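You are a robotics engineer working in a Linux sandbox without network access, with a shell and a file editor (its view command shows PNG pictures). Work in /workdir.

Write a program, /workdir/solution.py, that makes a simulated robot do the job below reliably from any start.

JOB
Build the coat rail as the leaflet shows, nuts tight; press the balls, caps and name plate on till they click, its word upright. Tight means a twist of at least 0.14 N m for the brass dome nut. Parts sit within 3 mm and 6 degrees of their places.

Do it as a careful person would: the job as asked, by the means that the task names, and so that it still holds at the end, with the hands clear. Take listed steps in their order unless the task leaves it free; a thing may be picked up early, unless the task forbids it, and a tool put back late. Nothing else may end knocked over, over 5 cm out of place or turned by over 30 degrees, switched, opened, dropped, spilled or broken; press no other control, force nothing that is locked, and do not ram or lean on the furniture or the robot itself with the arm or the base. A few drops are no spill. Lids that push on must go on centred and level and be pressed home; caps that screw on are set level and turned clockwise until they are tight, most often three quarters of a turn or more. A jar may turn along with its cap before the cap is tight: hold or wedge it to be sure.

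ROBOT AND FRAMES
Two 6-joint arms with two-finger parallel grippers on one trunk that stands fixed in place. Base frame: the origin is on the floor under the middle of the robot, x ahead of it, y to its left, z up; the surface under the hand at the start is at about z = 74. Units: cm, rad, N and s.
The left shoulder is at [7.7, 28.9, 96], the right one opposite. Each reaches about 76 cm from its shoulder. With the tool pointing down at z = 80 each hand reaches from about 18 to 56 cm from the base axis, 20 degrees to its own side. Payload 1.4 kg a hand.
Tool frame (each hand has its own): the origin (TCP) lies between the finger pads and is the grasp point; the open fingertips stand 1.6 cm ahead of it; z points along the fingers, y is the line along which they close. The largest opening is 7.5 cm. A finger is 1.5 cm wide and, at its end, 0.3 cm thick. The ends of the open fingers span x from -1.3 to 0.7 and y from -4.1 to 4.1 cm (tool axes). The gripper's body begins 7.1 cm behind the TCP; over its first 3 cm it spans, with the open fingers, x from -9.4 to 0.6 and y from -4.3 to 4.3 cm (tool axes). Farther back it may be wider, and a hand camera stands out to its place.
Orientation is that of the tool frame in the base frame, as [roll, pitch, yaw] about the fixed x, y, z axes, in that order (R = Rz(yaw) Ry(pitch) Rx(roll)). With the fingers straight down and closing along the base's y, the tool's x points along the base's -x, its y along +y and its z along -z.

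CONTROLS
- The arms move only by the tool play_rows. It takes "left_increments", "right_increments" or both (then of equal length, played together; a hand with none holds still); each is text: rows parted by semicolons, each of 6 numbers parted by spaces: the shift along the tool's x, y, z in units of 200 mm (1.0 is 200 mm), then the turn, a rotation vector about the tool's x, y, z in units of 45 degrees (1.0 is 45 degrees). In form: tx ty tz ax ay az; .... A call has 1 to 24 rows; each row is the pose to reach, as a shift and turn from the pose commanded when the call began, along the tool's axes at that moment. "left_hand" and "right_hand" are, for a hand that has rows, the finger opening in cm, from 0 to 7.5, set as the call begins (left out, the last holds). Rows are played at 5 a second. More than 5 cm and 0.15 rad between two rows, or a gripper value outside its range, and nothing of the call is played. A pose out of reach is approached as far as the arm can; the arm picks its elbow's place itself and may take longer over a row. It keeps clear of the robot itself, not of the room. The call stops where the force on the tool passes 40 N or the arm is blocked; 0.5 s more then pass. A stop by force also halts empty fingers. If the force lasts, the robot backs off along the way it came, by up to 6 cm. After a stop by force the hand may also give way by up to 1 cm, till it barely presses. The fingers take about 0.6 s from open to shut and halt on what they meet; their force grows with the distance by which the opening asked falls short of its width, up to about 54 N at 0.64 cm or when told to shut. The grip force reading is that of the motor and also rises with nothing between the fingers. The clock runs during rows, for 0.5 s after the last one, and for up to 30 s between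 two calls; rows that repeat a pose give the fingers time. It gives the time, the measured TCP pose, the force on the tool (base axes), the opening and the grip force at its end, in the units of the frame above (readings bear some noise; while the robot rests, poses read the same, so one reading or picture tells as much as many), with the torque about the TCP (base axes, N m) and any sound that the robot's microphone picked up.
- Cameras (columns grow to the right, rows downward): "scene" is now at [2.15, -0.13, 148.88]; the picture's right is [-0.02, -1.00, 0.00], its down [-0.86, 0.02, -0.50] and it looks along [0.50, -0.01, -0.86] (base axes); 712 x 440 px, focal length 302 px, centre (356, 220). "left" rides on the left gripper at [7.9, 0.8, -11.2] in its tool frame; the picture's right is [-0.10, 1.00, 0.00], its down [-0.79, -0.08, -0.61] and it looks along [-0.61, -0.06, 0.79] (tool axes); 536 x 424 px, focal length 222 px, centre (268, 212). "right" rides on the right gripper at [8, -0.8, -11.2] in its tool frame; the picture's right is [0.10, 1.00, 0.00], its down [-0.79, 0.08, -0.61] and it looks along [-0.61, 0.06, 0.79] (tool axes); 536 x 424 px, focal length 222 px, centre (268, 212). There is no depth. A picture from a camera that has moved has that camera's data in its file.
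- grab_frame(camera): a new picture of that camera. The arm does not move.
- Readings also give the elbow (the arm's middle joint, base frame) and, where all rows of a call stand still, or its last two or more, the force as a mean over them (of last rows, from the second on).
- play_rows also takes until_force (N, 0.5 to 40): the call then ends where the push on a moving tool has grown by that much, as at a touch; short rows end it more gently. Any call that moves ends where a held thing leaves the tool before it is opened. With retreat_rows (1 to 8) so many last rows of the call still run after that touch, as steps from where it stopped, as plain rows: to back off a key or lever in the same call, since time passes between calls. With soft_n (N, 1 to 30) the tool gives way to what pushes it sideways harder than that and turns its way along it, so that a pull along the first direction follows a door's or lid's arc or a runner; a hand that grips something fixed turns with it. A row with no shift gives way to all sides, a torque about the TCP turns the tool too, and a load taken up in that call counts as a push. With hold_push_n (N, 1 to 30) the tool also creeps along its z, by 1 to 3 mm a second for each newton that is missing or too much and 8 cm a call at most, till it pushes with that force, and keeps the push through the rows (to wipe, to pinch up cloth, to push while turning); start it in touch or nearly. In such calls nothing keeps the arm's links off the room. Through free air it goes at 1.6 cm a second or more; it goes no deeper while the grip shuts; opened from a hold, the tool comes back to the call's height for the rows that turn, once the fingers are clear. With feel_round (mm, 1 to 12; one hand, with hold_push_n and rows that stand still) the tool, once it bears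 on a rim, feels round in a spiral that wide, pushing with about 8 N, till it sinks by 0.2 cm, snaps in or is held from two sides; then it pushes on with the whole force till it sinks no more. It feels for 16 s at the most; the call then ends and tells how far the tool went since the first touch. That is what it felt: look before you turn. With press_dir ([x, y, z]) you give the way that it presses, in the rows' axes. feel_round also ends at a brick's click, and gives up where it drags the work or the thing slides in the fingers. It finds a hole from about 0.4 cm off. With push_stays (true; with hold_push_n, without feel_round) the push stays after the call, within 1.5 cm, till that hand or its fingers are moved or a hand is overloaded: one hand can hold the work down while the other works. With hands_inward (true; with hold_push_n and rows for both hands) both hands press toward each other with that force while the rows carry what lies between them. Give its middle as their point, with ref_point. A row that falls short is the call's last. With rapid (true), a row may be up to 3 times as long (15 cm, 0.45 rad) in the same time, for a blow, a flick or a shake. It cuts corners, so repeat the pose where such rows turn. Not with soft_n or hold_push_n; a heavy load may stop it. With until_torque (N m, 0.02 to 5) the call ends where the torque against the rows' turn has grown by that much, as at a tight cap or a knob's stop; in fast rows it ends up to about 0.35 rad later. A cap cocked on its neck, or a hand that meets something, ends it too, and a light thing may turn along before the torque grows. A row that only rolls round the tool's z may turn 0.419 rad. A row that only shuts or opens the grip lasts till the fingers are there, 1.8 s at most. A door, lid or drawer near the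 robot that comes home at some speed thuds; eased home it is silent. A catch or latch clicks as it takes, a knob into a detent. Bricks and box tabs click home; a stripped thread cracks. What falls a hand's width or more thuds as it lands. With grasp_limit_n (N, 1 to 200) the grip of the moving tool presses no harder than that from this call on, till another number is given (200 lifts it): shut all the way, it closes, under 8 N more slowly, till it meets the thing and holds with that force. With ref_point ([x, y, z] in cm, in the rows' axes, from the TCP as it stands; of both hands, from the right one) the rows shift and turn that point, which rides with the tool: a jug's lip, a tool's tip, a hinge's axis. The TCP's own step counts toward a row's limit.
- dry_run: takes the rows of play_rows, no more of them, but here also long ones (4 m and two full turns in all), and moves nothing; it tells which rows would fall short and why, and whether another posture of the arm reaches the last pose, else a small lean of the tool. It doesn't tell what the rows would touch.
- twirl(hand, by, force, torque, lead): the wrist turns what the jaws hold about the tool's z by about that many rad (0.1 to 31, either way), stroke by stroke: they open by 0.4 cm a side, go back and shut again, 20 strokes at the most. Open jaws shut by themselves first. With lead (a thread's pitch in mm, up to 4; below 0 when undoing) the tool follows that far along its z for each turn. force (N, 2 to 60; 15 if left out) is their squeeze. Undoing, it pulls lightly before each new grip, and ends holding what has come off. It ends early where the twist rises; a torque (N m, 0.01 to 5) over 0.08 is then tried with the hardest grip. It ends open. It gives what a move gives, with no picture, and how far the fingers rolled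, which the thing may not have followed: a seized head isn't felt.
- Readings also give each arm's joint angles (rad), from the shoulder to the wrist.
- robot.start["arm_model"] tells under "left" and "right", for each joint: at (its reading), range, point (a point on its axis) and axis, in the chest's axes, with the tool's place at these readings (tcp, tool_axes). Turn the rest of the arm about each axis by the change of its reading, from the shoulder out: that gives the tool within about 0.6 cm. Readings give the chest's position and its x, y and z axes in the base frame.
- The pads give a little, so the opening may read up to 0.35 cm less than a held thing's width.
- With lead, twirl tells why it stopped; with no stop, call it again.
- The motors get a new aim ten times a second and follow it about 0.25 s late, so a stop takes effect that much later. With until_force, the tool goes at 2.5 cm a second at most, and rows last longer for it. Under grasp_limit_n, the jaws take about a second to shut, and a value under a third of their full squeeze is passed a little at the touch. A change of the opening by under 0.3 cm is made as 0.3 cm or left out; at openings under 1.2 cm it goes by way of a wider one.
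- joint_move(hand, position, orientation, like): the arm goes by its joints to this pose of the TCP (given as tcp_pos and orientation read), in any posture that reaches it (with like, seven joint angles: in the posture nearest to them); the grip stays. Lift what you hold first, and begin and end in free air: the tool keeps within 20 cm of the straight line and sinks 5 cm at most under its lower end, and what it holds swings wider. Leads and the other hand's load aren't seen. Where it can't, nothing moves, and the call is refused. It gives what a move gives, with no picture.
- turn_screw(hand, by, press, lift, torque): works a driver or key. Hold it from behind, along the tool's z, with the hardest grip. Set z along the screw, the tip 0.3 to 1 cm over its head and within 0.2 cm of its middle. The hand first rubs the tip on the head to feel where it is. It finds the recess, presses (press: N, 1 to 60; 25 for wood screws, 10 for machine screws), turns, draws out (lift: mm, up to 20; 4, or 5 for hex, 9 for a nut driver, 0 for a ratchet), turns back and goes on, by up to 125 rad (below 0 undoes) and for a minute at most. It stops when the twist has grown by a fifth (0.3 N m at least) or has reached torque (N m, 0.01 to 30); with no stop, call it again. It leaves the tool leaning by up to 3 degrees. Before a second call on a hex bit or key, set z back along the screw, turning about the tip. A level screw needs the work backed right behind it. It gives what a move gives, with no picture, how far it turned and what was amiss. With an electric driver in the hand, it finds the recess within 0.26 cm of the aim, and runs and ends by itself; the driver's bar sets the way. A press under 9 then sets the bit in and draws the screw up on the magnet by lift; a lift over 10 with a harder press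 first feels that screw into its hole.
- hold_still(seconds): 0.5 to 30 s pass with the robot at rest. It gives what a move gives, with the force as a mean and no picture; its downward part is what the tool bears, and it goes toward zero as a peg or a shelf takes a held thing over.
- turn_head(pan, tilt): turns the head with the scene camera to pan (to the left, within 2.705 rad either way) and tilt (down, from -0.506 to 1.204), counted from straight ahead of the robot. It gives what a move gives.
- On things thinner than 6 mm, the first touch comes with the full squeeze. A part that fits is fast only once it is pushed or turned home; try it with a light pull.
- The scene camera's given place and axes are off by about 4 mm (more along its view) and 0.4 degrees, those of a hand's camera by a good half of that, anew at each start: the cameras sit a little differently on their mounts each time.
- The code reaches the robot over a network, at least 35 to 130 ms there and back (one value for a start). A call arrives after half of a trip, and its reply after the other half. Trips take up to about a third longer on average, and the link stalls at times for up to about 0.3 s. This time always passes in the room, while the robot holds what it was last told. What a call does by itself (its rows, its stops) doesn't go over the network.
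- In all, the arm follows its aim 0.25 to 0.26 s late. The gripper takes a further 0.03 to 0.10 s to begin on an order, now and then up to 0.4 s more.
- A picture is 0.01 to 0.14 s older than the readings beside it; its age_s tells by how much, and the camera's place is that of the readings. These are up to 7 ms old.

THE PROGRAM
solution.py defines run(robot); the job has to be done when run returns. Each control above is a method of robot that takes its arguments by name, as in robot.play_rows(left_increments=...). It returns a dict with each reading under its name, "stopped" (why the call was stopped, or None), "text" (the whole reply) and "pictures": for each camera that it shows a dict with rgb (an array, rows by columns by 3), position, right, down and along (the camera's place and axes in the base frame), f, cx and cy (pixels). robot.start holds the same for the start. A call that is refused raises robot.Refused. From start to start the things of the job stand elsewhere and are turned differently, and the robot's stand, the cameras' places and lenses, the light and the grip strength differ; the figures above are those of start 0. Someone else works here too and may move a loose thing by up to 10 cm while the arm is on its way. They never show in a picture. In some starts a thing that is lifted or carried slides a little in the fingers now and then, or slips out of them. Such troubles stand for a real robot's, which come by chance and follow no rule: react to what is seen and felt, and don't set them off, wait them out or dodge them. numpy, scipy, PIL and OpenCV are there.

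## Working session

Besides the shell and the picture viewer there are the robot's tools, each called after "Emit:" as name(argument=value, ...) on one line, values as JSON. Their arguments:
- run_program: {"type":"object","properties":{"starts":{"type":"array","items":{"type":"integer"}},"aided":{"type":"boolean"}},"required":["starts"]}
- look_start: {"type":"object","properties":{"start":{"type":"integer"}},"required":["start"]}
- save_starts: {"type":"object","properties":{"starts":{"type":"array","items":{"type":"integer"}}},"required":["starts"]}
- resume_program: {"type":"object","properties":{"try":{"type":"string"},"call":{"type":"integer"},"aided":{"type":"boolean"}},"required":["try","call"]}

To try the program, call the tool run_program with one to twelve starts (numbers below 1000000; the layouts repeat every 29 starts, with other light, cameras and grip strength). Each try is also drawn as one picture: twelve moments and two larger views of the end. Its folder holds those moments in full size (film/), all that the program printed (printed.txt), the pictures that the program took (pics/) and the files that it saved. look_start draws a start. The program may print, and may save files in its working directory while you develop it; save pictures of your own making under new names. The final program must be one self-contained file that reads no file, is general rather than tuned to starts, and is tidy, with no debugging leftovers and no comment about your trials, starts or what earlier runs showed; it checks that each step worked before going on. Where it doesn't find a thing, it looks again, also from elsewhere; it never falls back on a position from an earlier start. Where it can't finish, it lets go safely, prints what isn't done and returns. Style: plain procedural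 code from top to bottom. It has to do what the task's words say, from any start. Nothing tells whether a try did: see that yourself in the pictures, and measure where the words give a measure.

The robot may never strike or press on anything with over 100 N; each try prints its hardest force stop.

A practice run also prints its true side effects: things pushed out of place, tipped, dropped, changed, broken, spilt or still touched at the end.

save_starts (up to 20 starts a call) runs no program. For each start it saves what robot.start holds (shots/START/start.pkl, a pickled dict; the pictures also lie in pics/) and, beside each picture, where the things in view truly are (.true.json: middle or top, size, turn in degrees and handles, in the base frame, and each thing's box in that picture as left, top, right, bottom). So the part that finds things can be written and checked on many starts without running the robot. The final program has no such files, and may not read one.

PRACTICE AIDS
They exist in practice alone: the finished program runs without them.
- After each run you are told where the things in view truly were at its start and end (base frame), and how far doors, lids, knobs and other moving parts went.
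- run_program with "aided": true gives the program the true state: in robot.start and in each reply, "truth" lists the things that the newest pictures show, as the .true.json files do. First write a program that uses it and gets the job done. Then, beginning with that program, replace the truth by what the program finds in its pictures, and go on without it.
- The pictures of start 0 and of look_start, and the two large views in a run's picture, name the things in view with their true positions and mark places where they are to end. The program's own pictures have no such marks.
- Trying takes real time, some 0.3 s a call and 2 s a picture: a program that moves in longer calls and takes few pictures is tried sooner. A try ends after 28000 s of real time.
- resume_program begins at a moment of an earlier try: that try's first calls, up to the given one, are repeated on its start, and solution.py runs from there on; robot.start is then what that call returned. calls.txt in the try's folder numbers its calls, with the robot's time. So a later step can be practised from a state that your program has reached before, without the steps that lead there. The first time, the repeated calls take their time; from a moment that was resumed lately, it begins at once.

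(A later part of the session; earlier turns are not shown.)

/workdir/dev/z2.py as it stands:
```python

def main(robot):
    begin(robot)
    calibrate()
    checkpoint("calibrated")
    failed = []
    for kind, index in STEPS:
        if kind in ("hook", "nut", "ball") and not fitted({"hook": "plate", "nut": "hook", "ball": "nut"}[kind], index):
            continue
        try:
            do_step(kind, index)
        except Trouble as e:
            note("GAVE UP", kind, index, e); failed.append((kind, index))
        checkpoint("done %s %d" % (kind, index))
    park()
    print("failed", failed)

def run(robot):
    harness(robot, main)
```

```bash
cd /workdir; for s in 20 38; do echo == $s; grep "stroke\|started\|pull\|TROUBLE" runs/035_start$s/log.txt | awk '{n++; if (n<12 || n%8==0 || /False|TROUBLE|started/) print}' | cut -c1-150; done; grep "stroke" runs/035_start10/log.txt | awk 'NR%8==0' | cut -c1-150 | head -12
```

```text
== 20
[231 325]    started 0.23 0.00 0.23 [0.043 0.048 0.642] F [-1.5 -0.8  4.3] T [ 0.18 -0.11  0.05] gap 2.040
[233 327]    pull [-0.125 -0.05   0.335] [ 1.2 -0.3 -5.8]
[236 330]    stroke 0.0 0.00 0.22 True [ 0.202 -0.111  0.905] F [ 3.  -2.1  1.2] T [ 0.04  0.08 -0.01] gap 2.070
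[238 333]    stroke 0.2 0.00 0.23 True [ 0.07  -0.085  0.76 ] F [ 4.  -2.  -0.5] T [0.05 0.14 0.05] gap 2.040
[240 336]    stroke 0.4 0.00 0.22 True [0.029 0.026 0.938] F [ 0.4 -1.2  2.7] T [-0.13  0.13  0.03] gap 2.070
[242 339]    stroke 0.7 0.00 0.22 True [0.11  0.037 0.81 ] F [ 2.  -2.7  2.3] T [-0.02  0.11  0.06] gap 2.070
[244 342]    stroke 0.9 0.00 0.23 True [ 0.26  -0.052  0.867] F [ 3.  -3.7  1.5] T [0.03 0.09 0.06] gap 2.070
[246 345]    stroke 1.1 0.00 0.22 True [ 0.25  -0.088  0.995] F [ 3.4 -2.2 -0.4] T [0.   0.09 0.04] gap 2.070
[248 348]    stroke 1.3 0.00 0.22 True [ 0.258 -0.061  0.924] F [ 3.2 -2.6  0.7] T [0.05 0.11 0.04] gap 2.040
[250 351]    stroke 1.5 0.00 0.23 True [0.272 0.051 0.708] F [ 4.6 -2.   0.2] T [0.12 0.08 0.05] gap 2.070
[252 354]    stroke 1.8 0.00 0.22 True [ 0.248 -0.118  0.654] F [ 2.3 -2.4  0.4] T [ 0.    0.07 -0.03] gap 2.040
[262 369]    stroke 2.9 0.01 0.22 True [ 0.208 -0.082  0.897] F [ 4.3 -2.3  0.7] T [0.1  0.12 0.01] gap 2.040
[278 392]    stroke 4.7 0.01 0.22 True [0.212 0.019 0.805] F [ 2.1 -2.5  1.6] T [-0.02  0.13  0.06] gap 2.070
[294 416]    stroke 6.5 0.00 0.22 True [ 0.303 -0.018  0.764] F [0.3 0.  0.5] T [-0.05  0.07  0.07] gap 2.040
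[310 439]    stroke 8.3 0.01 0.22 True [0.377 0.029 0.912] F [ 3.9 -2.9  0.3] T [0.01 0.08 0.05] gap 2.040
[326 463]    stroke 10.1 0.00 0.22 True [0.495 0.018 0.76 ] F [ 2.  -2.5  2.1] T [-0.05  0.14  0.06] gap 2.040
[332 472] TROUBLE a nut has come off
[364 526]    started 0.23 0.00 0.24 [0.24  0.215 0.894] F [-5.7 -3.5  3.8] T [ 0.19 -0.11  0.02] gap 2.040
[371 534]    stroke 0.2 0.00 0.23 True [0.284 0.391 1.252] F [-4.9 -2.6  2.9] T [0.02 0.06 0.03] gap 2.040
[387 558]    stroke 2.0 0.01 0.23 True [0.685 0.545 1.651] F [-4.5 -2.8  6.7] T [0.07 0.05 0.04] gap 2.070
[403 581]    stroke 3.9 0.01 0.22 True [0.326 0.438 1.09 ] F [-4.  -2.6  1.5] T [-0.07  0.01  0.02] gap 2.070
[419 605]    stroke 5.7 0.01 0.23 True [0.548 0.507 1.493] F [-5.4 -2.5  6.3] T [ 0.02 -0.01  0.04] gap 2.070
[435 629]    stroke 7.5 0.01 0.23 True [0.616 0.587 1.315] F [-4.1 -3.8  5.6] T [0.14 0.03 0.04] gap 2.070
[451 652]    stroke 9.3 0.01 0.23 True [0.786 0.565 1.536] F [-5.1 -2.5  7. ] T [0.02 0.07 0.05] gap 2.070
[467 676]    stroke 11.1 0.01 0.24 True [0.744 0.577 1.435] F [-4.9 -1.5  8.5] T [0.08 0.03 0.02] gap 2.070
[483 700]    stroke 13.0 0.01 0.23 True [0.472 0.451 0.689] F [-6.3 -3.6  5.3] T [0.08 0.05 0.03] gap 2.070
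[499 724]    stroke 14.8 0.01 0.24 True [0.971 0.538 1.639] F [-5.5 -1.9  7.8] T [ 0.06 -0.03  0.05] gap 2.070
[515 747]    stroke 16.6 0.01 0.23 True [0.612 0.496 1.087] F [-5.6 -2.5  6.6] T [0.1  0.   0.02] gap 2.070
[531 771]    stroke 18.4 0.01 0.23 True [-0.103  0.259 -0.143] F [-4.1 -2.5 -0.5] T [ 0.17 -0.1   0.  ] gap 2.040
[547 796]    stroke 20.2 0.00 0.23 True [0.327 0.59  0.979] F [-5.6 -2.9  3.5] T [0.05 0.01 0.05] gap 2.070
[563 819]    stroke 22.1 0.01 0.24 True [0.033 0.233 0.329] F [-3.5 -1.7  0.2] T [-0.02 -0.05  0.04] gap 2.070
[579 843]    stroke 23.9 0.01 0.23 True [-0.332  0.117 -0.263] F [-3.7 -2.9  0.3] T [ 0.05 -0.15  0.  ] gap 2.040
[595 866]    stroke 25.7 0.00 0.23 True [0.022 0.238 0.278] F [-3.9 -3.1  2.7] T [ 0.14 -0.09  0.08] gap 2.070
[611 891]    stroke 27.5 0.00 0.23 True [-0.146  0.224  0.196] F [-1.6 -1.6 -0.4] T [-0.04 -0.04  0.03] gap 2.040
[621 906]    stroke 28.6 0.01 0.20 False [-0.162  0.094  0.143] F [ 4.8  3.7 -1.5] T [-0.08  0.   -0.11] gap 2.040
[624 910]    stroke 28.8 -0.01 0.01 False [0.196 0.265 0.488] F [0.6 1.3 2.3] T [-0.06  0.01 -0.06] gap 2.040
[627 913]    stroke 28.9 -0.00 0.01 False [-0.088  0.244 -0.019] F [2.6 1.9 0.5] T [ 0.    0.02 -0.04] gap 2.070
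[630 916]    stroke 29.0 -0.00 0.03 False [-0.409  0.145 -0.152] F [2.1 1.4 2.4] T [-0.07  0.   -0.1 ] gap 2.070
[633 919]    stroke 29.1 -0.01 0.00 False [-0.403  0.17  -0.453] F [1.  1.2 1.4] T [-0.05  0.01 -0.03] gap 2.070
[636 922]    stroke 29.2 -0.01 0.01 False [-0.351  0.144 -0.355] F [1.2 1.  0.7] T [ 0.07  0.04 -0.05] gap 2.070
[639 926]    stroke 29.3 -0.01 -0.00 False [-0.314  0.211 -0.239] F [0.5 1.4 2.5] T [-0.02 -0.01 -0.01] gap 2.070
[642 929]    stroke 29.4 -0.01 0.01 False [-0.186  0.211 -0.029] F [1.3 1.  2.1] T [ 0.06  0.02 -0.04] gap 2.070
== 38
[89 156] TROUBLE the plate is not held fit for its seat
[286 435]    started 0.23 0.00 0.23 [0.088 0.023 0.519] F [-4.8  0.3  8.3] T [0.03 0.18 0.05] gap 2.040
[288 437]    pull [ 0.02  -0.021  0.279] [ 2.3 -1.4 -2.7]
[289 438]    pull [-0.141  0.008  0.6  ] [ 4.9 -3.3 -6.5]
[292 442]    stroke 0.0 0.00 0.22 True [ 0.24  -0.039  0.456] F [-1.7  0.5  1.6] T [-0.01  0.07  0.05] gap 2.090
[294 445]    stroke 0.2 0.00 0.22 True [ 0.17  -0.104  0.567] F [ 2.6 -1.5  3.2] T [-0.04  0.18  0.05] gap 2.040
[296 448]    stroke 0.4 0.00 0.22 True [ 0.189 -0.114  0.586] F [-0.2 -1.8  3.3] T [-0.13  0.08  0.07] gap 2.090
[298 451]    stroke 0.6 0.00 0.22 True [ 0.255 -0.105  0.533] F [-0.8  0.2  3. ] T [-0.13  0.07  0.06] gap 2.070
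[300 454]    stroke 0.9 0.00 0.22 True [ 0.22  -0.101  0.556] F [ 3.9 -2.3 -0.4] T [-0.05  0.11  0.01] gap 2.040
[302 457]    stroke 1.1 0.00 0.22 True [ 0.17  -0.094  0.546] F [ 2.1 -0.4  2. ] T [0.01 0.17 0.08] gap 2.090
[304 460]    stroke 1.3 -0.00 0.22 True [ 0.193 -0.12   0.608] F [ 1.4 -0.6  2.4] T [-0.11  0.16  0.03] gap 2.030
[314 476]    stroke 2.4 0.00 0.22 True [ 0.207 -0.099  0.49 ] F [ 1.8 -0.8  1.9] T [0.06 0.11 0.05] gap 2.040
[330 500]    stroke 4.2 -0.00 0.22 True [ 0.237 -0.144  0.419] F [ 1.4 -1.1  2.6] T [-0.1   0.1   0.05] gap 2.090
[346 524]    stroke 6.0 0.00 0.21 True [ 0.191 -0.149  0.297] F [ 0.2 -0.1  2.5] T [-0.15  0.12  0.03] gap 2.040
[362 549]    stroke 7.7 0.00 0.22 True [ 0.254 -0.136  0.268] F [ 2.9 -1.3  1.7] T [0.02 0.15 0.03] gap 2.090
[378 573]    stroke 9.4 0.00 0.22 True [ 0.308 -0.122  0.179] F [ 2.6 -1.2  1.8] T [0.03 0.15 0.02] gap 2.090
[394 597]    stroke 11.2 -0.00 0.22 True [ 0.25  -0.181  0.076] F [0.4 0.  3.7] T [-0.07  0.16  0.07] gap 2.040
[410 620]    stroke 12.9 0.00 0.22 True [ 0.302 -0.214 -0.054] F [ 0.5 -0.8  2.8] T [-0.01  0.13  0.04] gap 2.090
[426 644]    stroke 14.7 0.00 0.22 True [ 0.332 -0.222 -0.095] F [ 2.4 -1.7  1.8] T [-0.04  0.16  0.02] gap 2.060
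[442 669]    stroke 16.4 0.00 0.22 True [ 0.322 -0.217 -0.204] F [ 1.  -1.2  4.3] T [-0.06  0.18  0.06] gap 2.060
[458 694]    stroke 18.1 0.00 0.21 True [ 0.354 -0.199 -0.224] F [-0.1 -1.2  3.7] T [-0.03  0.14  0.07] gap 2.090
[474 719]    stroke 19.9 0.00 0.22 True [ 0.369 -0.219 -0.361] F [ 0.3 -1.3  3.4] T [-0.01  0.16  0.04] gap 2.040
[490 744]    stroke 21.6 0.00 0.22 True [ 0.342 -0.199 -0.434] F [ 1.3 -1.2  2.6] T [0.   0.15 0.05] gap 2.090
[496 754]    stroke 22.2 -0.00 0.11 False [ 0.327 -0.078 -0.567] F [-2.6  1.8 -2.1] T [ 0.   -0.12 -0.03] gap 2.090
[507 771]    stroke 23.1 0.00 0.23 True [ 0.02  -0.061  0.069] F [-3.  -0.2 -0.2] T [-0.11 -0.15  0.  ] gap 2.070
[523 795]    stroke 24.9 0.00 0.23 True [ 0.247 -0.042  0.285] F [ 3.1 -2.3 -0.1] T [0.03 0.08 0.04] gap 2.070
[539 821]    stroke 26.7 0.00 0.22 True [ 0.214 -0.09   0.174] F [ 4.1 -1.4  1.8] T [-0.05  0.08  0.02] gap 2.060
[555 846]    stroke 28.4 0.01 0.23 True [ 0.219 -0.034  0.056] F [ 2.2 -1.9  1.9] T [0.06 0.14 0.07] gap 2.040
[571 870]    stroke 30.2 0.00 0.23 True [ 0.272 -0.042  0.037] F [ 4.2 -1.2  0.5] T [-0.08  0.11  0.01] gap 2.090
[587 894]    stroke 32.0 0.01 0.23 True [ 0.1    0.017 -0.086] F [ 2.9 -2.7  1.2] T [0.1  0.13 0.04] gap 2.040
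[603 919]    stroke 33.8 0.00 0.22 True [ 0.153 -0.01  -0.125] F [ 1.9 -2.3  2. ] T [-0.1   0.11 -0.01] gap 2.090
[619 943]    stroke 35.6 0.00 0.23 True [ 0.163  0.037 -0.365] F [ 5.4 -4.2  0.1] T [0.07 0.13 0.05] gap 2.060
[629 959]    stroke 36.8 0.00 0.18 False [ 0.159 -0.085 -0.291] F [-1.9  1.4 -2.7] T [-0.06 -0.12 -0.17] gap 2.040
[632 962]    stroke 36.9 -0.01 -0.00 False [ 0.244 -0.013  0.107] F [-2.3  1.7 -1.9] T [-0.09 -0.05 -0.05] gap 2.090
[635 965]    stroke 37.0 -0.00 0.02 False [-0.108 -0.169 -0.287] F [-4.3  3.2  1.5] T [-0.16 -0.18 -0.16] gap 2.090
[288 444]    stroke 1.5 0.00 0.22 True [-0.044  0.064  0.35 ] F [-2.2 -1.8  0.1] T [-0.02  0.13  0.04] gap 2.060
[304 469]    stroke 3.2 0.01 0.22 True [0.069 0.001 0.267] F [-3.1 -3.1  0. ] T [ 0.   -0.17  0.06] gap 2.030
[320 494]    stroke 5.0 0.00 0.22 True [0.085 0.044 0.319] F [-3.2 -3.7 -0.2] T [0.04 0.1  0.03] gap 2.060
[336 519]    stroke 6.7 0.01 0.22 True [ 0.1   -0.017  0.329] F [ 3.3  1.2 -0.5] T [-0.13  0.15  0.06] gap 2.080
[352 543]    stroke 8.4 0.00 0.22 True [0.098 0.016 0.278] F [-1.8 -2.9  0.1] T [-0.01  0.07  0.05] gap 2.030
[368 568]    stroke 10.1 0.01 0.22 True [0.024 0.081 0.307] F [-1.5 -3.1 -0.1] T [-0.04 -0.03  0.09] gap 2.060
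[384 593]    stroke 11.9 0.00 0.22 True [0.095 0.018 0.459] F [-1.6 -2.4 -0.2] T [-0.08 -0.12  0.03] gap 2.100
[400 618]    stroke 13.6 0.01 0.22 True [0.076 0.01  0.571] F [-1.4 -1.9  0.9] T [-0.05  0.08  0.06] gap 2.060
[416 643]    stroke 15.3 0.00 0.22 True [-0.079 -0.003  0.39 ] F [ 0.2 -1.1  0. ] T [-0.15  0.01  0.1 ] gap 2.030
[432 667]    stroke 17.0 0.01 0.22 True [0.015 0.05  0.568] F [ 3.5  3.1 -0.4] T [-0.21  0.08  0.03] gap 2.080
[448 692]    stroke 18.7 0.00 0.22 True [-0.113  0.046  0.408] F [ 0.1 -0.6  0.9] T [-0.13  0.09  0.06] gap 2.060
[464 717]    stroke 20.4 0.00 0.22 True [ 0.049 -0.042  0.658] F [-1.1 -1.3  0.2] T [-0.15 -0.07  0.06] gap 2.030
```

View /workdir/runs/035_start10/film.png

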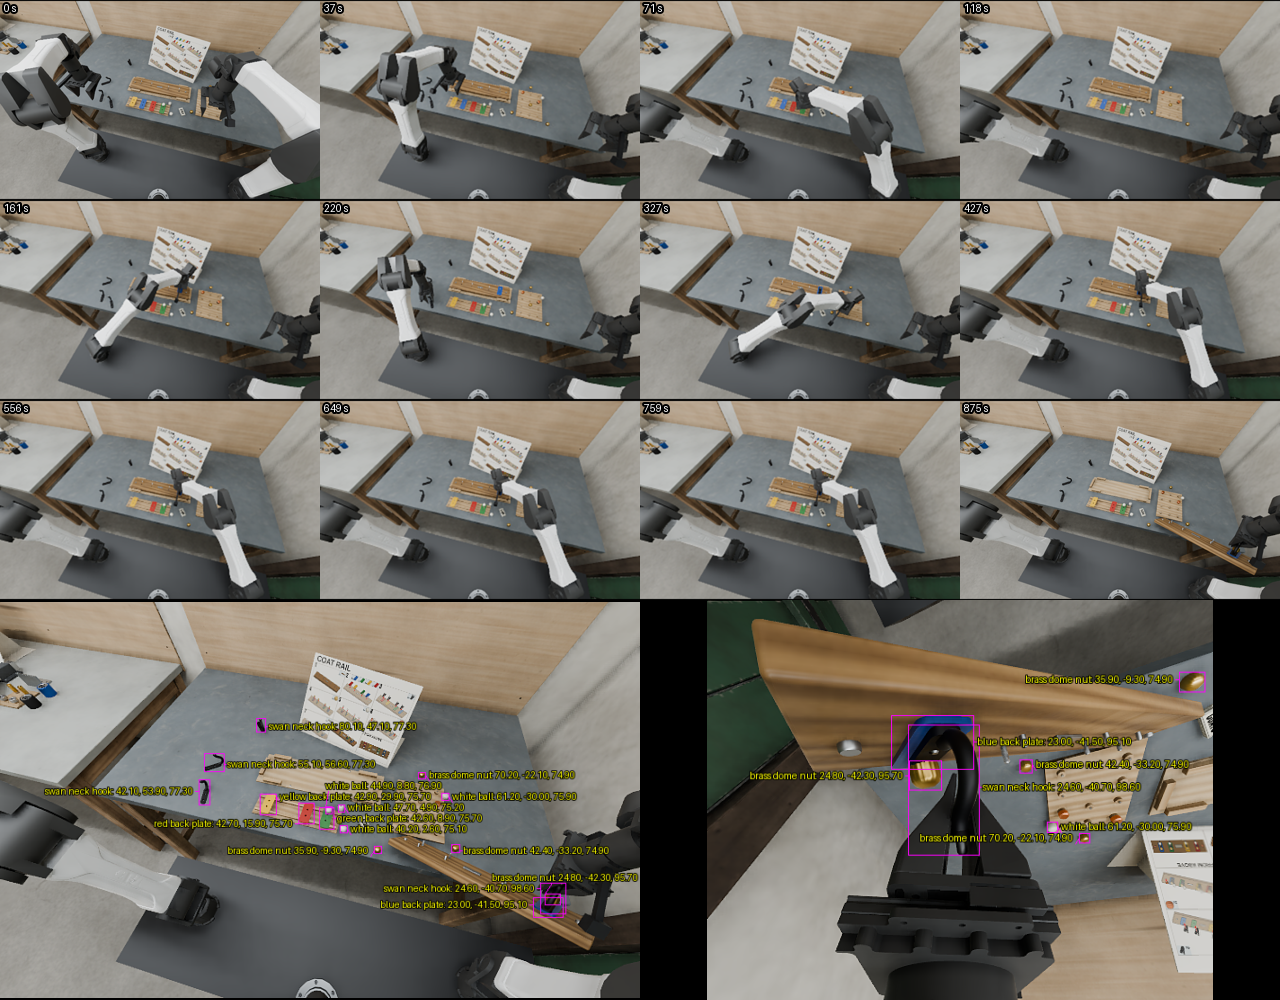

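```bash
cd /workdir; for s in 78 8; do grep -A2 "SWEEP" runs/035_start$s/log.txt | grep -v "^--" | cut -c1-130 | head -18; done; echo; sed -n 1,200p runs/035_start9/log.txt | grep -v "rail\|lower" | cut -c1-170 | head -50; echo; grep -B6 "TROUBLE" runs/035_start39/log.txt | cut -c1-170 | head -30
```

```text
[75 132] SWEEP left name [76.408 16.072 74.64 ] [0. 8. 0.] yaw 76 pitch 9 [-0.665  0.171 -0.727] 74.740
[78 137]    at [0.182 0.033 0.333] [-4.2  0.2  2.1]
[80 142]    to [-0.04   8.551 -0.03 ] [ 0.5  0.1 -0.9]
[91 172] SWEEP left name [76.447 16.226 74.577] [0. 8. 0.] yaw 61 pitch 26 [-0.633  0.352 -0.689] 74.677
[94 177]    at [ 0.253 -0.009  0.448] [-1.   0.3  0.7]
[96 182]    to [-0.06   8.476 -0.3  ] [-1.3  0.6  0.6]
[107 211] SWEEP left name [76.327 16.296 74.695] [0. 8. 0.] yaw -91 pitch 22 [ 0.728 -0.007  0.686] 74.795
[110 216]    at [ 0.287 -0.098  0.381] [1.1 0.2 1.2]
[112 221]    to [-0.077  8.522 -0.202] [ 3.2 -0.8  0. ]
[124 253] SWEEP left name [76.482 16.42  74.634] [0. 6. 0.] yaw 81 pitch 13 [-0.699  0.114 -0.706] 74.734
[127 258]    at [ 0.262 -0.054  0.417] [-2.3  0.7  0.5]
[129 262]    to [-0.022  6.434 -0.206] [ 3.  -1.3 -1.1]
[140 292] SWEEP left name [76.608 16.354 74.494] [0. 8. 0.] yaw 83 pitch 2 [-0.681  0.08  -0.728] 74.600
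[144 300]    at [ 0.35  -0.123  0.629] [ 4.6 -1.9  0.7]
[146 306]    to [-0.017  8.593 -0.074] [ 3.9  0.5 -1.4]
[158 337] SWEEP left name [76.626 16.78  74.562] [0. 8. 0.] yaw 58 pitch 26 [-0.6    0.377 -0.706] 74.662
[162 345]    at [ 0.224 -0.087  0.461] [-2.1  0.5  1.4]
[164 351]    to [ 0.084  8.455 -0.009] [ 5.4  0.  -1.7]
[78 140] SWEEP left name [68.575  3.359 74.527] [-0. -8.  0.] yaw -88 pitch 39 [0.692 0.027 0.722] 74.627
[82 149]    at [ 0.233 -0.021  0.343] [-2.1  0.6  1.9]
[84 154]    to [ 0.063 -8.585  0.155] [ 1.2 -0.6 -0.5]
[95 188] SWEEP left name [69.106  2.227 74.452] [-2.071 -7.727  0.   ] yaw 68 pitch 6 [-0.61   0.242 -0.755] 74.600
[98 192]    at [ 0.219 -0.053  0.406] [-1.9  0.6  0.7]
[100 197]    to [-2.175 -8.246  0.084] [0.1 0.6 0.2]
[111 227] SWEEP left name [68.797  0.819 74.568] [-2.071 -7.727  0.   ] yaw -115 pitch 16 [ 0.577 -0.271  0.77 ] 74.668
[114 231]    at [ 0.058 -0.093  0.324] [-2.4  1.2  1.7]
[116 236]    to [-2.272 -8.28   0.188] [ 0.4  0.  -0.2]
[127 269] SWEEP right name [68.86  -0.372 74.554] [-2.071 -7.727  0.   ] yaw -75 pitch -14 [0.686 0.179 0.705] 74.654
[130 273]    at [0.173 0.065 0.406] [2.1 1.1 0.7]
[132 278]    to [-2.277 -8.225 -0.214] [ 0.3 -0.6  0.4]
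[141 305] SWEEP right name [68.402 -1.431 74.621] [-2.071 -7.727  0.   ] yaw -70 pitch -5 [0.716 0.258 0.649] 74.721
[144 312]    at [0.139 0.072 0.304] [0.6 0.6 1.1]
[146 317]    to [-1.886 -7.857  0.386] [ 1.2  1.1 -0.2]
[155 347] SWEEP right name [66.92  -7.463 74.549] [-4.    -6.928  0.   ] yaw -76 pitch -9 [0.829 0.209 0.519] 74.649
[158 354]    at [0.137 0.054 0.268] [-5.2 -2.4  3.7]
[160 359]    to [-3.856 -7.032  0.44 ] [3.4 0.1 0.1]

[67 101] bundle 252 [(13, np.float64(-0.04)), (17, np.float64(0.11)), (76, np.float64(0.02))] [30 15  4 10  9 42 43 41 40 35 34 33 32 23 11 14 38 12 10 32 16 35 16 37 12 
[67 101] CHECKPOINT calibrated call 67 cpu 22 real 154
[75 137] examine left blue [47.998 17.464 75.7  ] -> [48.007 17.526 75.712] tilt 0 yaw 0 [0.674 0.599 0.533]
[75 137]       truth [48.0, 17.5, 75.7] err [0.01 0.03 0.01] yaw -90.000 tilt 0
[82 154] examine right blue [48.007 17.526 75.712] -> [48.048 17.421 75.873] tilt 6 yaw -0 [0.319 0.669 0.508]
[82 154]       truth [48.0, 17.5, 75.7] err [ 0.05 -0.08  0.17] yaw -90.000 tilt 0
[82 154] TROUBLE a plate cannot be gripped
[89 166] check plate 3 [ 0.474  0.028 -0.11 ] [0.008 0.009 0.009] [0.022 0.034 0.023]
[89 166]       truth [48.0, 3.5, 75.7] err [17.06 -8.08  0.97] yaw -90.000 tilt 0
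[97 192] examine left blue [48.004 17.464 75.7  ] -> [47.97  17.514 75.704] tilt 4 yaw -0 [0.765 0.402 0.592]
[97 192]       truth [48.0, 17.5, 75.7] err [-0.03  0.01  0.  ] yaw -90.000 tilt 0
[97 192] TROUBLE a plate cannot be gripped
[105 210] check plate 3 [ 0.417  0.095 -0.247] [-0.005  0.039 -0.013] [0.024 0.017 0.027]
[105 210]       truth [48.0, 3.5, 75.7] err [16.99 -7.88  0.85] yaw -90.000 tilt 0
[113 234] examine left blue [48.004 17.464 75.7  ] -> [47.956 17.447 75.679] tilt 0 yaw 0 [0.687 0.71  0.412]
[113 234]       truth [48.0, 17.5, 75.7] err [-0.04 -0.05 -0.02] yaw -90.000 tilt 0
[120 252] examine right blue [47.956 17.447 75.679] -> [47.959 17.554 75.722] tilt 1 yaw -0 [0.736 0.357 0.458]
[120 252]       truth [48.0, 17.5, 75.7] err [-0.04  0.05  0.02] yaw -90.000 tilt 0
[120 252] plan right direct 4.170 4.860 yaw -0 pitch 50 [3.36]
[128 266]    over [ 0.014 -0.056 -0.058] 0.357
[131 269]    down [-0.054  0.016 -0.082] [0.7 0.1 1. ]
[132 270]    shut 3.290 3.360
[134 272]    held [-0.006 -0.021  0.119] [ 0.004  0.006 -0.007] [0.487] 3.290
[135 272]    >> play_rows {} ['stopped in row 5 (right hand): the held thing left the tool; the commanded pose is now the measured one']
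[135 274] TROUBLE the arm was stopped on its way
[136 275] GAVE UP plate 3 the arm was stopped on its way
[137 280] END cpu 52 real 394

[505 737] examine left ball [40.352  2.588 75.01 ] -> [40.165  2.463 75.186] tilt 96 yaw 77 [0.587 0.537 0.643]
[505 737]       truth [40.2, 2.6, 75.1] err [-0.03 -0.14  0.09] yaw 165.000 tilt 90
[513 754] examine right ball [40.165  2.463 75.186] -> [40.294  2.541 75.056] tilt 90 yaw 75 [0.423 0.223 0.523]
[513 754]       truth [40.2, 2.6, 75.1] err [ 0.09 -0.06 -0.04] yaw 165.000 tilt 90
[513 754] plan right staged 3.951 3.700 yaw 75 pitch 50 [2.2]
[515 759]    over [-0.038  0.039 -0.011] 0.094
[515 759] TROUBLE a ball has moved
--
[534 804] examine left ball [40.352  2.588 75.01 ] -> [40.177  2.466 75.147] tilt 90 yaw 75 [0.652 0.547 0.552]
[534 804]       truth [40.2, 2.6, 75.1] err [-0.02 -0.13  0.05] yaw 165.000 tilt 90
[542 821] examine right ball [40.177  2.466 75.147] -> [40.234  2.55  75.156] tilt 90 yaw 75 [0.436 0.159 0.485]
[542 821]       truth [40.2, 2.6, 75.1] err [ 0.03 -0.05  0.06] yaw 165.000 tilt 90
[542 821] plan right staged 4.075 3.700 yaw 75 pitch 50 [2.2]
[544 824]    over [ 0.097 -0.124 -0.016] 0.079
[544 824] TROUBLE a ball has moved
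--
[562 869] examine left ball [40.35   2.588 75.01 ] -> [40.204  2.517 75.201] tilt 96 yaw 77 [0.354 0.464 0.647]
[562 869]       truth [40.2, 2.6, 75.1] err [ 0.   -0.08  0.1 ] yaw 165.000 tilt 90
[570 887] examine right ball [40.204  2.517 75.201] -> [40.114  2.535 75.223] tilt 85 yaw -108 [0.583 0.15  0.418]
[570 887]       truth [40.2, 2.6, 75.1] err [-0.09 -0.07  0.12] yaw 165.000 tilt 90
[570 887] plan right staged 4.308 3.700 yaw 72 pitch 45 [2.2]
[572 890]    over [ 0.143 -0.185 -0.026] 0.089
[572 890] TROUBLE a ball has moved
```

```bash
cd /workdir/dev; export OMP_NUM_THREADS=1; cat sv.py; python sv.py 035_start78 swept 0.6 4; cp ../v/a.png ../v/b.png; python -c "
import cv2; a=cv2.imread('/workdir/v/b.png'); cv2.imwrite('/workdir/v/a.png',a[:520])"
```

```text
"""sv.py run tagfilter scale cols [crop x0,y0,x1,y1] : montage of a run's pictures"""
from dv import *
run=sys.argv[1]; sel=sys.argv[2].split(','); sc=float(sys.argv[3]); cols=int(sys.argv[4])
box=[int(a) for a in sys.argv[5].split(',')] if len(sys.argv)>5 else None
ims=[]
for v in load_views(run):
    if sel==['all'] or v.tag in sel or str(v.n) in sel:
        im=v.rgb if box is None else v.rgb[box[1]:box[3],box[0]:box[2]]
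        im=cv2.resize((255*(im/255.)**.75).astype('u1'),None,fx=sc,fy=sc,interpolation=cv2.INTER_CUBIC if sc>1 else cv2.INTER_AREA)
        cv2.putText(im,'%d %s'%(v.n,v.tag),(3,14),0,.5,(255,255,0),1); ims.append(im)
save('a',ims,cols)
```

View /workdir/v/a.png

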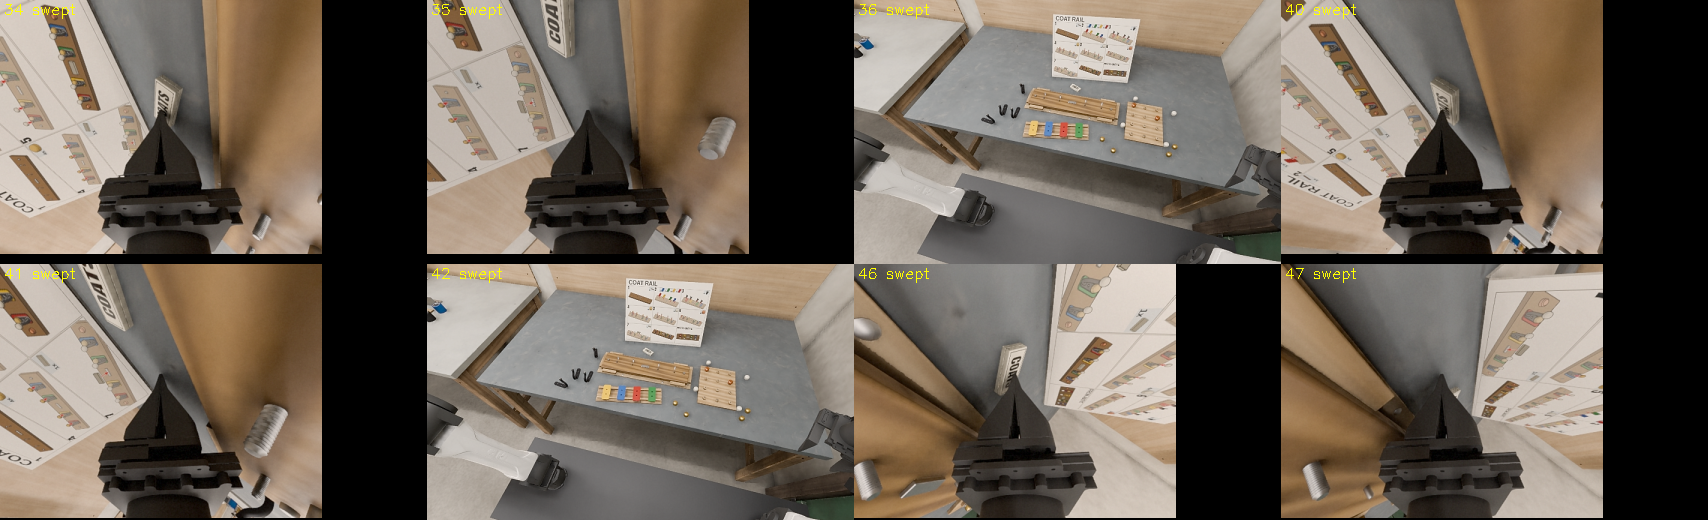

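```bash
cd /workdir/dev; wc -l m*.py z2.py d_head.py; cat m1_base.py
```

```text
   316 m1_base.py
    86 m1b_shapes.py
    69 m2_vision.py
   152 m3_calib.py
    44 m4_colour.py
   113 m5_fit.py
   212 m6_scene.py
   246 m7_space.py
   154 m8_examine.py
   287 m90_plan.py
   299 m91_handle.py
   244 m92_seat.py
    95 m93_run.py
    19 z2.py
   111 d_head.py
  2447 total
"""Builds the coat rail: back plates, hooks, nuts, balls, caps and name plate.

The arms' readings are off by millimetres and degrees, so the program first
calibrates both arms from their own cameras.  Every part is then found with
the head camera, measured with a hand camera just before it is taken, turned
upright on the table where need be, fitted by feel and checked by sight.
Lengths are in cm, angles in rad, forces in N.
"""
from types import SimpleNamespace

import cv2
import numpy as np
from scipy import ndimage, sparse
from scipy.optimize import least_squares, minimize
from scipy.spatial.transform import Rotation

cv2.setNumThreads(1)

# Everything that the program knows about the robot and the table.
W = SimpleNamespace()

TABLE = 74.0
UP = np.array([0.0, 0.0, 1.0])
SIDE = {"left": 1, "right": -1}


class Trouble(Exception):
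    """A step did not work."""


# ---------------------------------------------------------------- geometry

def rot(axis, angle):
    """Rotation matrices about a coordinate axis."""
    angle = np.asarray(angle, float)
    i, j = (axis + 1) % 3, (axis + 2) % 3
    m = np.zeros(angle.shape + (3, 3))
    m[..., axis, axis] = 1
    m[..., i, i] = m[..., j, j] = np.cos(angle)
    m[..., j, i] = np.sin(angle)
    m[..., i, j] = -m[..., j, i]
    return m


def turn(vector):
    return Rotation.from_rotvec(vector).as_matrix()


def turn_of(matrix):
    return Rotation.from_matrix(matrix).as_rotvec()


def pose(position=(0, 0, 0), axes=np.eye(3)):
    """4 x 4 poses from positions and axes (either may be a stack)."""
    position, axes = np.asarray(position, float), np.asarray(axes, float)
    t = np.zeros(np.broadcast_shapes(position.shape[:-1], axes.shape[:-2]) + (4, 4))
    t[..., :3, :3], t[..., :3, 3], t[..., 3, 3] = axes, position, 1
    return t


def inverse(t):
    axes = np.swapaxes(t[..., :3, :3], -1, -2)
    return pose(-(axes @ t[..., :3, 3:])[..., 0], axes)


def apply(t, points):
    """Points of a pose's own frame, in the outer frame."""
    points = np.asarray(points, float)
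    if points.ndim == 1:
        return t[..., :3, :3] @ points + t[..., :3, 3]
    return points @ np.swapaxes(t[..., :3, :3], -1, -2) + t[..., None, :3, 3]


def shifted(t, by):
    """A pose moved along the base axes."""
    return pose(t[..., :3, 3] + by, t[..., :3, :3])


def unit(v):
    return v / (np.linalg.norm(v, axis=-1, keepdims=True) + 1e-12)


def wrap(angle):
    return (angle + np.pi) % (2 * np.pi) - np.pi


def yaw_of(t):
    return np.arctan2(t[..., 1, 0], t[..., 0, 0])


def pointing(yaw, pitch=0.0, lean=0.0):
    """Tool axes: fingers down, facing yaw, pitched that way and leant sideways."""
    return rot(2, yaw) @ rot(1, -np.asarray(pitch)) @ rot(0, lean) @ np.diag([-1.0, 1, -1])


# -------------------------------------------------------------- kinematics
# Joints: azimuth, shoulder, elbow, wrist pitch, wrist lean, wrist roll.

UPPER_ARM, FOREARM, WRIST, HAND = 26.4, np.array([-6, 0, 24.5]), 7.4, np.array([4.4, 0, 16.63])
STRAIGHT = np.arctan2(-FOREARM[0], FOREARM[2])
LOWEST = np.array([-2.4, -0.7, 0.52, -1.5, -1.2, -2.0])
HIGHEST = np.array([2.4, 1.9, 2.5, 1.5, 1.2, 2.0])
STIFFNESS = np.array([330, 380, 250, 15, 12.5, 10])
# Where a hand's camera sits in the tool frame, before calibration.
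MOUNT = {"left": pose([7.95, 0.78, -11.21], turn([-0.4965, -0.548, 1.6012])),
         "right": pose([7.95, -0.78, -11.21], turn([-0.533, -0.4838, 1.415]))}


def arm_base(hand):
    return np.array([6.0, 30.0 * SIDE[hand], 96.0])


def outness(points):
    """How far points lie from the axis of the nearer arm."""
    return np.hypot(points[..., 0] - 6, np.abs(points[..., 1]) - 30)


def forward(hand, q):
    axes = rot(2, q[..., 0])
    p = arm_base(hand) + axes @ [2.0, 0, 0]
    for joint, link in ((1, UPPER_ARM * UP), (2, FOREARM), (3, WRIST * UP)):
        axes = axes @ rot(1, q[..., joint])
        p = p + axes @ link
    axes = axes @ rot(0, q[..., 4]) @ rot(2, q[..., 5])
    return pose(p + axes @ HAND, axes)


def backward(hand, t):
    """Joint angles for tool poses; the arm is stretched out where they are out of reach."""
    w = apply(t, -HAND) - arm_base(hand)
    azimuth = np.arctan2(w[..., 1], w[..., 0])
    m = rot(2, -azimuth) @ t[..., :3, :3]
    pitch = np.arctan2(m[..., 0, 2], m[..., 2, 2]) % (2 * np.pi)
    x = np.hypot(w[..., 0], w[..., 1]) - 2 - WRIST * np.sin(pitch)
    z = w[..., 2] - WRIST * np.cos(pitch)
    fore = np.linalg.norm(FOREARM)
    cosine = (x * x + z * z - UPPER_ARM ** 2 - fore ** 2) / (2 * UPPER_ARM * fore)
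    bend = np.arccos(np.clip(cosine, -1, 1))
    shoulder = np.arctan2(x, z) - np.arctan2(fore * np.sin(bend), UPPER_ARM + fore * np.cos(bend))
    elbow = bend + STRAIGHT
    return np.stack([azimuth, shoulder, elbow, pitch - shoulder - elbow,
                     -np.arcsin(np.clip(m[..., 1, 2], -1, 1)),
                     np.arctan2(m[..., 1, 0], m[..., 1, 1])], -1)


def sag(q):
    """How far the links hang beyond their motors under their own weight."""
    upper, fore, wrist = np.moveaxis(np.cumsum(q[..., 1:4], -1), -1, 0)
    ahead = (rot(1, wrist) @ rot(0, q[..., 4]))[..., 2]
    load4 = 0.73 * np.sin(wrist) + 0.71 * ahead[..., 0]
    load3 = load4 + 4.57 * np.sin(fore) - 1.12 * np.cos(fore)
    load = np.stack([0 * upper, load3 + 7.75 * np.sin(upper), load3, load4,
                     -0.71 * ahead[..., 1] * np.cos(wrist), 0 * upper], -1)
    return np.radians(load * [0, 0.04, 0.045, 0.31, 0.57, 0]
                      + np.tanh(20 * load) * [0, 0.18, 0.08, 0.105, 0.055, 0])


def offset(errors):
    """How far an arm seems shifted as a whole.

    An arm's errors are 6 joint offsets, the shift and turn of its camera, and
    the shift and tilt of its base.  The readings make up for the shift that
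    the joint offsets give the tool in a middling posture."""
    made_up = [[0, 8, 30.4, 24, 0, 0], [-36, 0, 0, 0, 16.6, -4.4], [0, 34, 20, -4.4, 0, 0]] @ errors[:6]
    return made_up + errors[12:15] + [0.15, 0, -0.13]


def footing(hand, errors):
    tilt = rot(0, errors[15]) @ rot(1, errors[16] - 0.012)
    return pose(arm_base(hand) + offset(errors), tilt) @ pose(-arm_base(hand))


def folded(q, errors, undo=False):
    """Joint angles with the elbow bent by what the offset takes from the reach, the more so the straighter it is."""
    lack = (offset(errors) @ rot(2, q[..., 0])[..., :1])[..., 0] ** 2 / 51.6 ** 2
    bend = q[..., 2] - STRAIGHT
    share = np.sin(bend / 2) ** 2 + 1e-9
    if undo:
        root = np.sqrt(np.maximum((share + lack) ** 2 - 4 * lack, 0))
        share = (share + lack + root) / 2 * (root > 0.7 * np.sqrt(lack)) * (bend > 0)
    else:
        share = np.minimum(share + lack / share - lack, 1)
    return q + (2 * np.arcsin(np.sqrt(share)) - bend)[..., None] * [0, -0.49, 1, -0.51, 0, 0]


def true_pose(hand, q, errors=None):
    """The tool's true pose at these motor angles."""
    errors = W.errors[hand] if errors is None else errors
    q = folded(q, errors) + errors[:6]
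    return footing(hand, errors) @ forward(hand, q + sag(q))


def mount(hand, errors=None):
    errors = W.errors[hand] if errors is None else errors
    return shifted(MOUNT[hand] @ pose(axes=turn(errors[9:12])), errors[6:9])


def motors_for(hand, t):
    errors = W.errors[hand]
    q = backward(hand, inverse(footing(hand, errors)) @ t)
    return folded(q - sag(q) - errors[:6], errors, undo=True)


def joint_room(q):
    """The least distance of the joints from their ends; below 0 is out of reach."""
    return np.minimum(q - LOWEST, HIGHEST - q).min(-1)


def read_pose(hand):
    axes = Rotation.from_euler("xyz", W.reply[hand + "_orientation"]).as_matrix()
    return pose(W.reply[hand + "_tcp_pos"], axes)


def motors(hand):
    return backward(hand, read_pose(hand))


def tool(hand):
    return true_pose(hand, motors(hand))


def force(hand):
    return np.array(W.reply[hand + "_contact_force"], float)


def gap(hand):
    return W.reply[hand + "_finger_gap"]


# ------------------------------------------------------------------ motion

def steps_between(poses):
    """Shift and turn from each pose of a path to the next."""
    shift = np.linalg.norm(np.diff(poses[:, :3, 3], axis=0), axis=1)
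    return shift, Rotation.from_matrix((inverse(poses[:-1]) @ poses[1:])[:, :3, :3]).magnitude()


def line(start, end, step=1.0, swing=0.1):
    """Poses on the straight way from one to the other, without the first."""
    shift, spin = end[:3, 3] - start[:3, 3], turn_of(end[:3, :3] @ start[:3, :3].T)
    n = int(max(np.linalg.norm(shift) / step, np.linalg.norm(spin) / swing) + 0.999) or 1
    part = np.arange(1, n + 1)[:, None] / n
    return pose(start[:3, 3] + part * shift, turn(part * spin) @ start[:3, :3])


def play(hand, path, opening=None, free=True, **options):
    """Plays true tool poses as rows.  Returns whether all of them were played.

    W.aim holds the pose that the motors were last told.  After a move through
    free air it is drawn toward the reading, so that repeating a pose closes in
    on it."""
    rows = forward(hand, motors_for(hand, np.asarray(path)))
    shift, spin = steps_between(np.concatenate([W.aim[hand][None], rows]))
    most = 0.44 if options.get("rapid") else 0.145
    if shift.max() > 4.8 or spin.max() > most:
        ends = zip([W.aim[hand]] + list(rows), rows)
        rows = np.concatenate([line(a, b, 4.8, most) for a, b in ends])
    if opening is not None:
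        options[hand + "_hand"] = float(np.clip(opening, 0, 7.5))
    for first in range(0, len(rows), 24):
        batch = rows[first:first + 24]
        local = inverse(W.aim[hand]) @ batch
        numbers = np.c_[local[:, :3, 3] / 20, turn_of(local[:, :3, :3]) / (np.pi / 4)]
        options[hand + "_increments"] = ";".join(" ".join("%.5f" % x for x in row) for row in numbers)
        W.reply = W.robot.play_rows(**options)
        options.pop(hand + "_hand", None)
        W.snapped |= "snap" in W.reply["text"] or "click" in W.reply["text"]
        if W.reply["stopped"] or "out of reach" in W.reply["text"]:
            W.aim[hand] = read_pose(hand)
            return False
        W.aim[hand] = batch[-1]
    if free:
        reading = read_pose(hand)
        spin = turn_of(reading[:3, :3] @ W.aim[hand][:3, :3].T)
        W.aim[hand] = pose((W.aim[hand][:3, 3] + reading[:3, 3]) / 2, turn(spin / 2) @ W.aim[hand][:3, :3])
    return True


def aimed(hand):
    """The true pose that the hand was last sent to."""
    return true_pose(hand, backward(hand, W.aim[hand]))


def settle(hand, target, within=0.06, point=(0, 0, 0), tries=6):
    """Repeats a pose in free air till a point of the tool rests that near its place."""
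    for _ in range(tries):
        if np.linalg.norm((apply(tool(hand), point) - apply(target, point)) * [1, 1, 0.6]) < within:
            break
        play(hand, [target])


def pushing(hand, t, push):
    """The pose to send a hand to, for its soft joints to hold the tool at t and to push with this force."""
    q = motors_for(hand, t)
    levers = (true_pose(hand, q + 0.01 * np.eye(6)) - true_pose(hand, q))[:, :3, 3]
    return true_pose(hand, q + levers @ push / STIFFNESS)


def parking(hand):
    """A pose that leaves the head's view free.  A wall stands close on the right."""
    yaw, out = (1.6, 32) if hand == "left" else (-0.45, 22)
    return pose(arm_base(hand) + rot(2, yaw) @ [out, 0, 2], pointing(yaw, 0.1))


def begin(robot):
    W.robot, W.reply = robot, robot.start
    W.errors = {hand: np.zeros(17) for hand in SIDE}
    W.aim = {hand: read_pose(hand) for hand in SIDE}
    W.head_error = np.zeros(6)
    W.parts, W.fitted, W.held, W.working = [], [], None, None
    # Whether the part of the present step has gone on, whether it snapped, and where it was last lost.
    W.fast, W.snapped, W.lost = False, False, None
    # What was taken for a part from afar, but was none.
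    W.mirages = []
    # After a mishap, choices are varied at random by this whim.
    W.rng, W.whim = np.random.default_rng(0), 0.0
```

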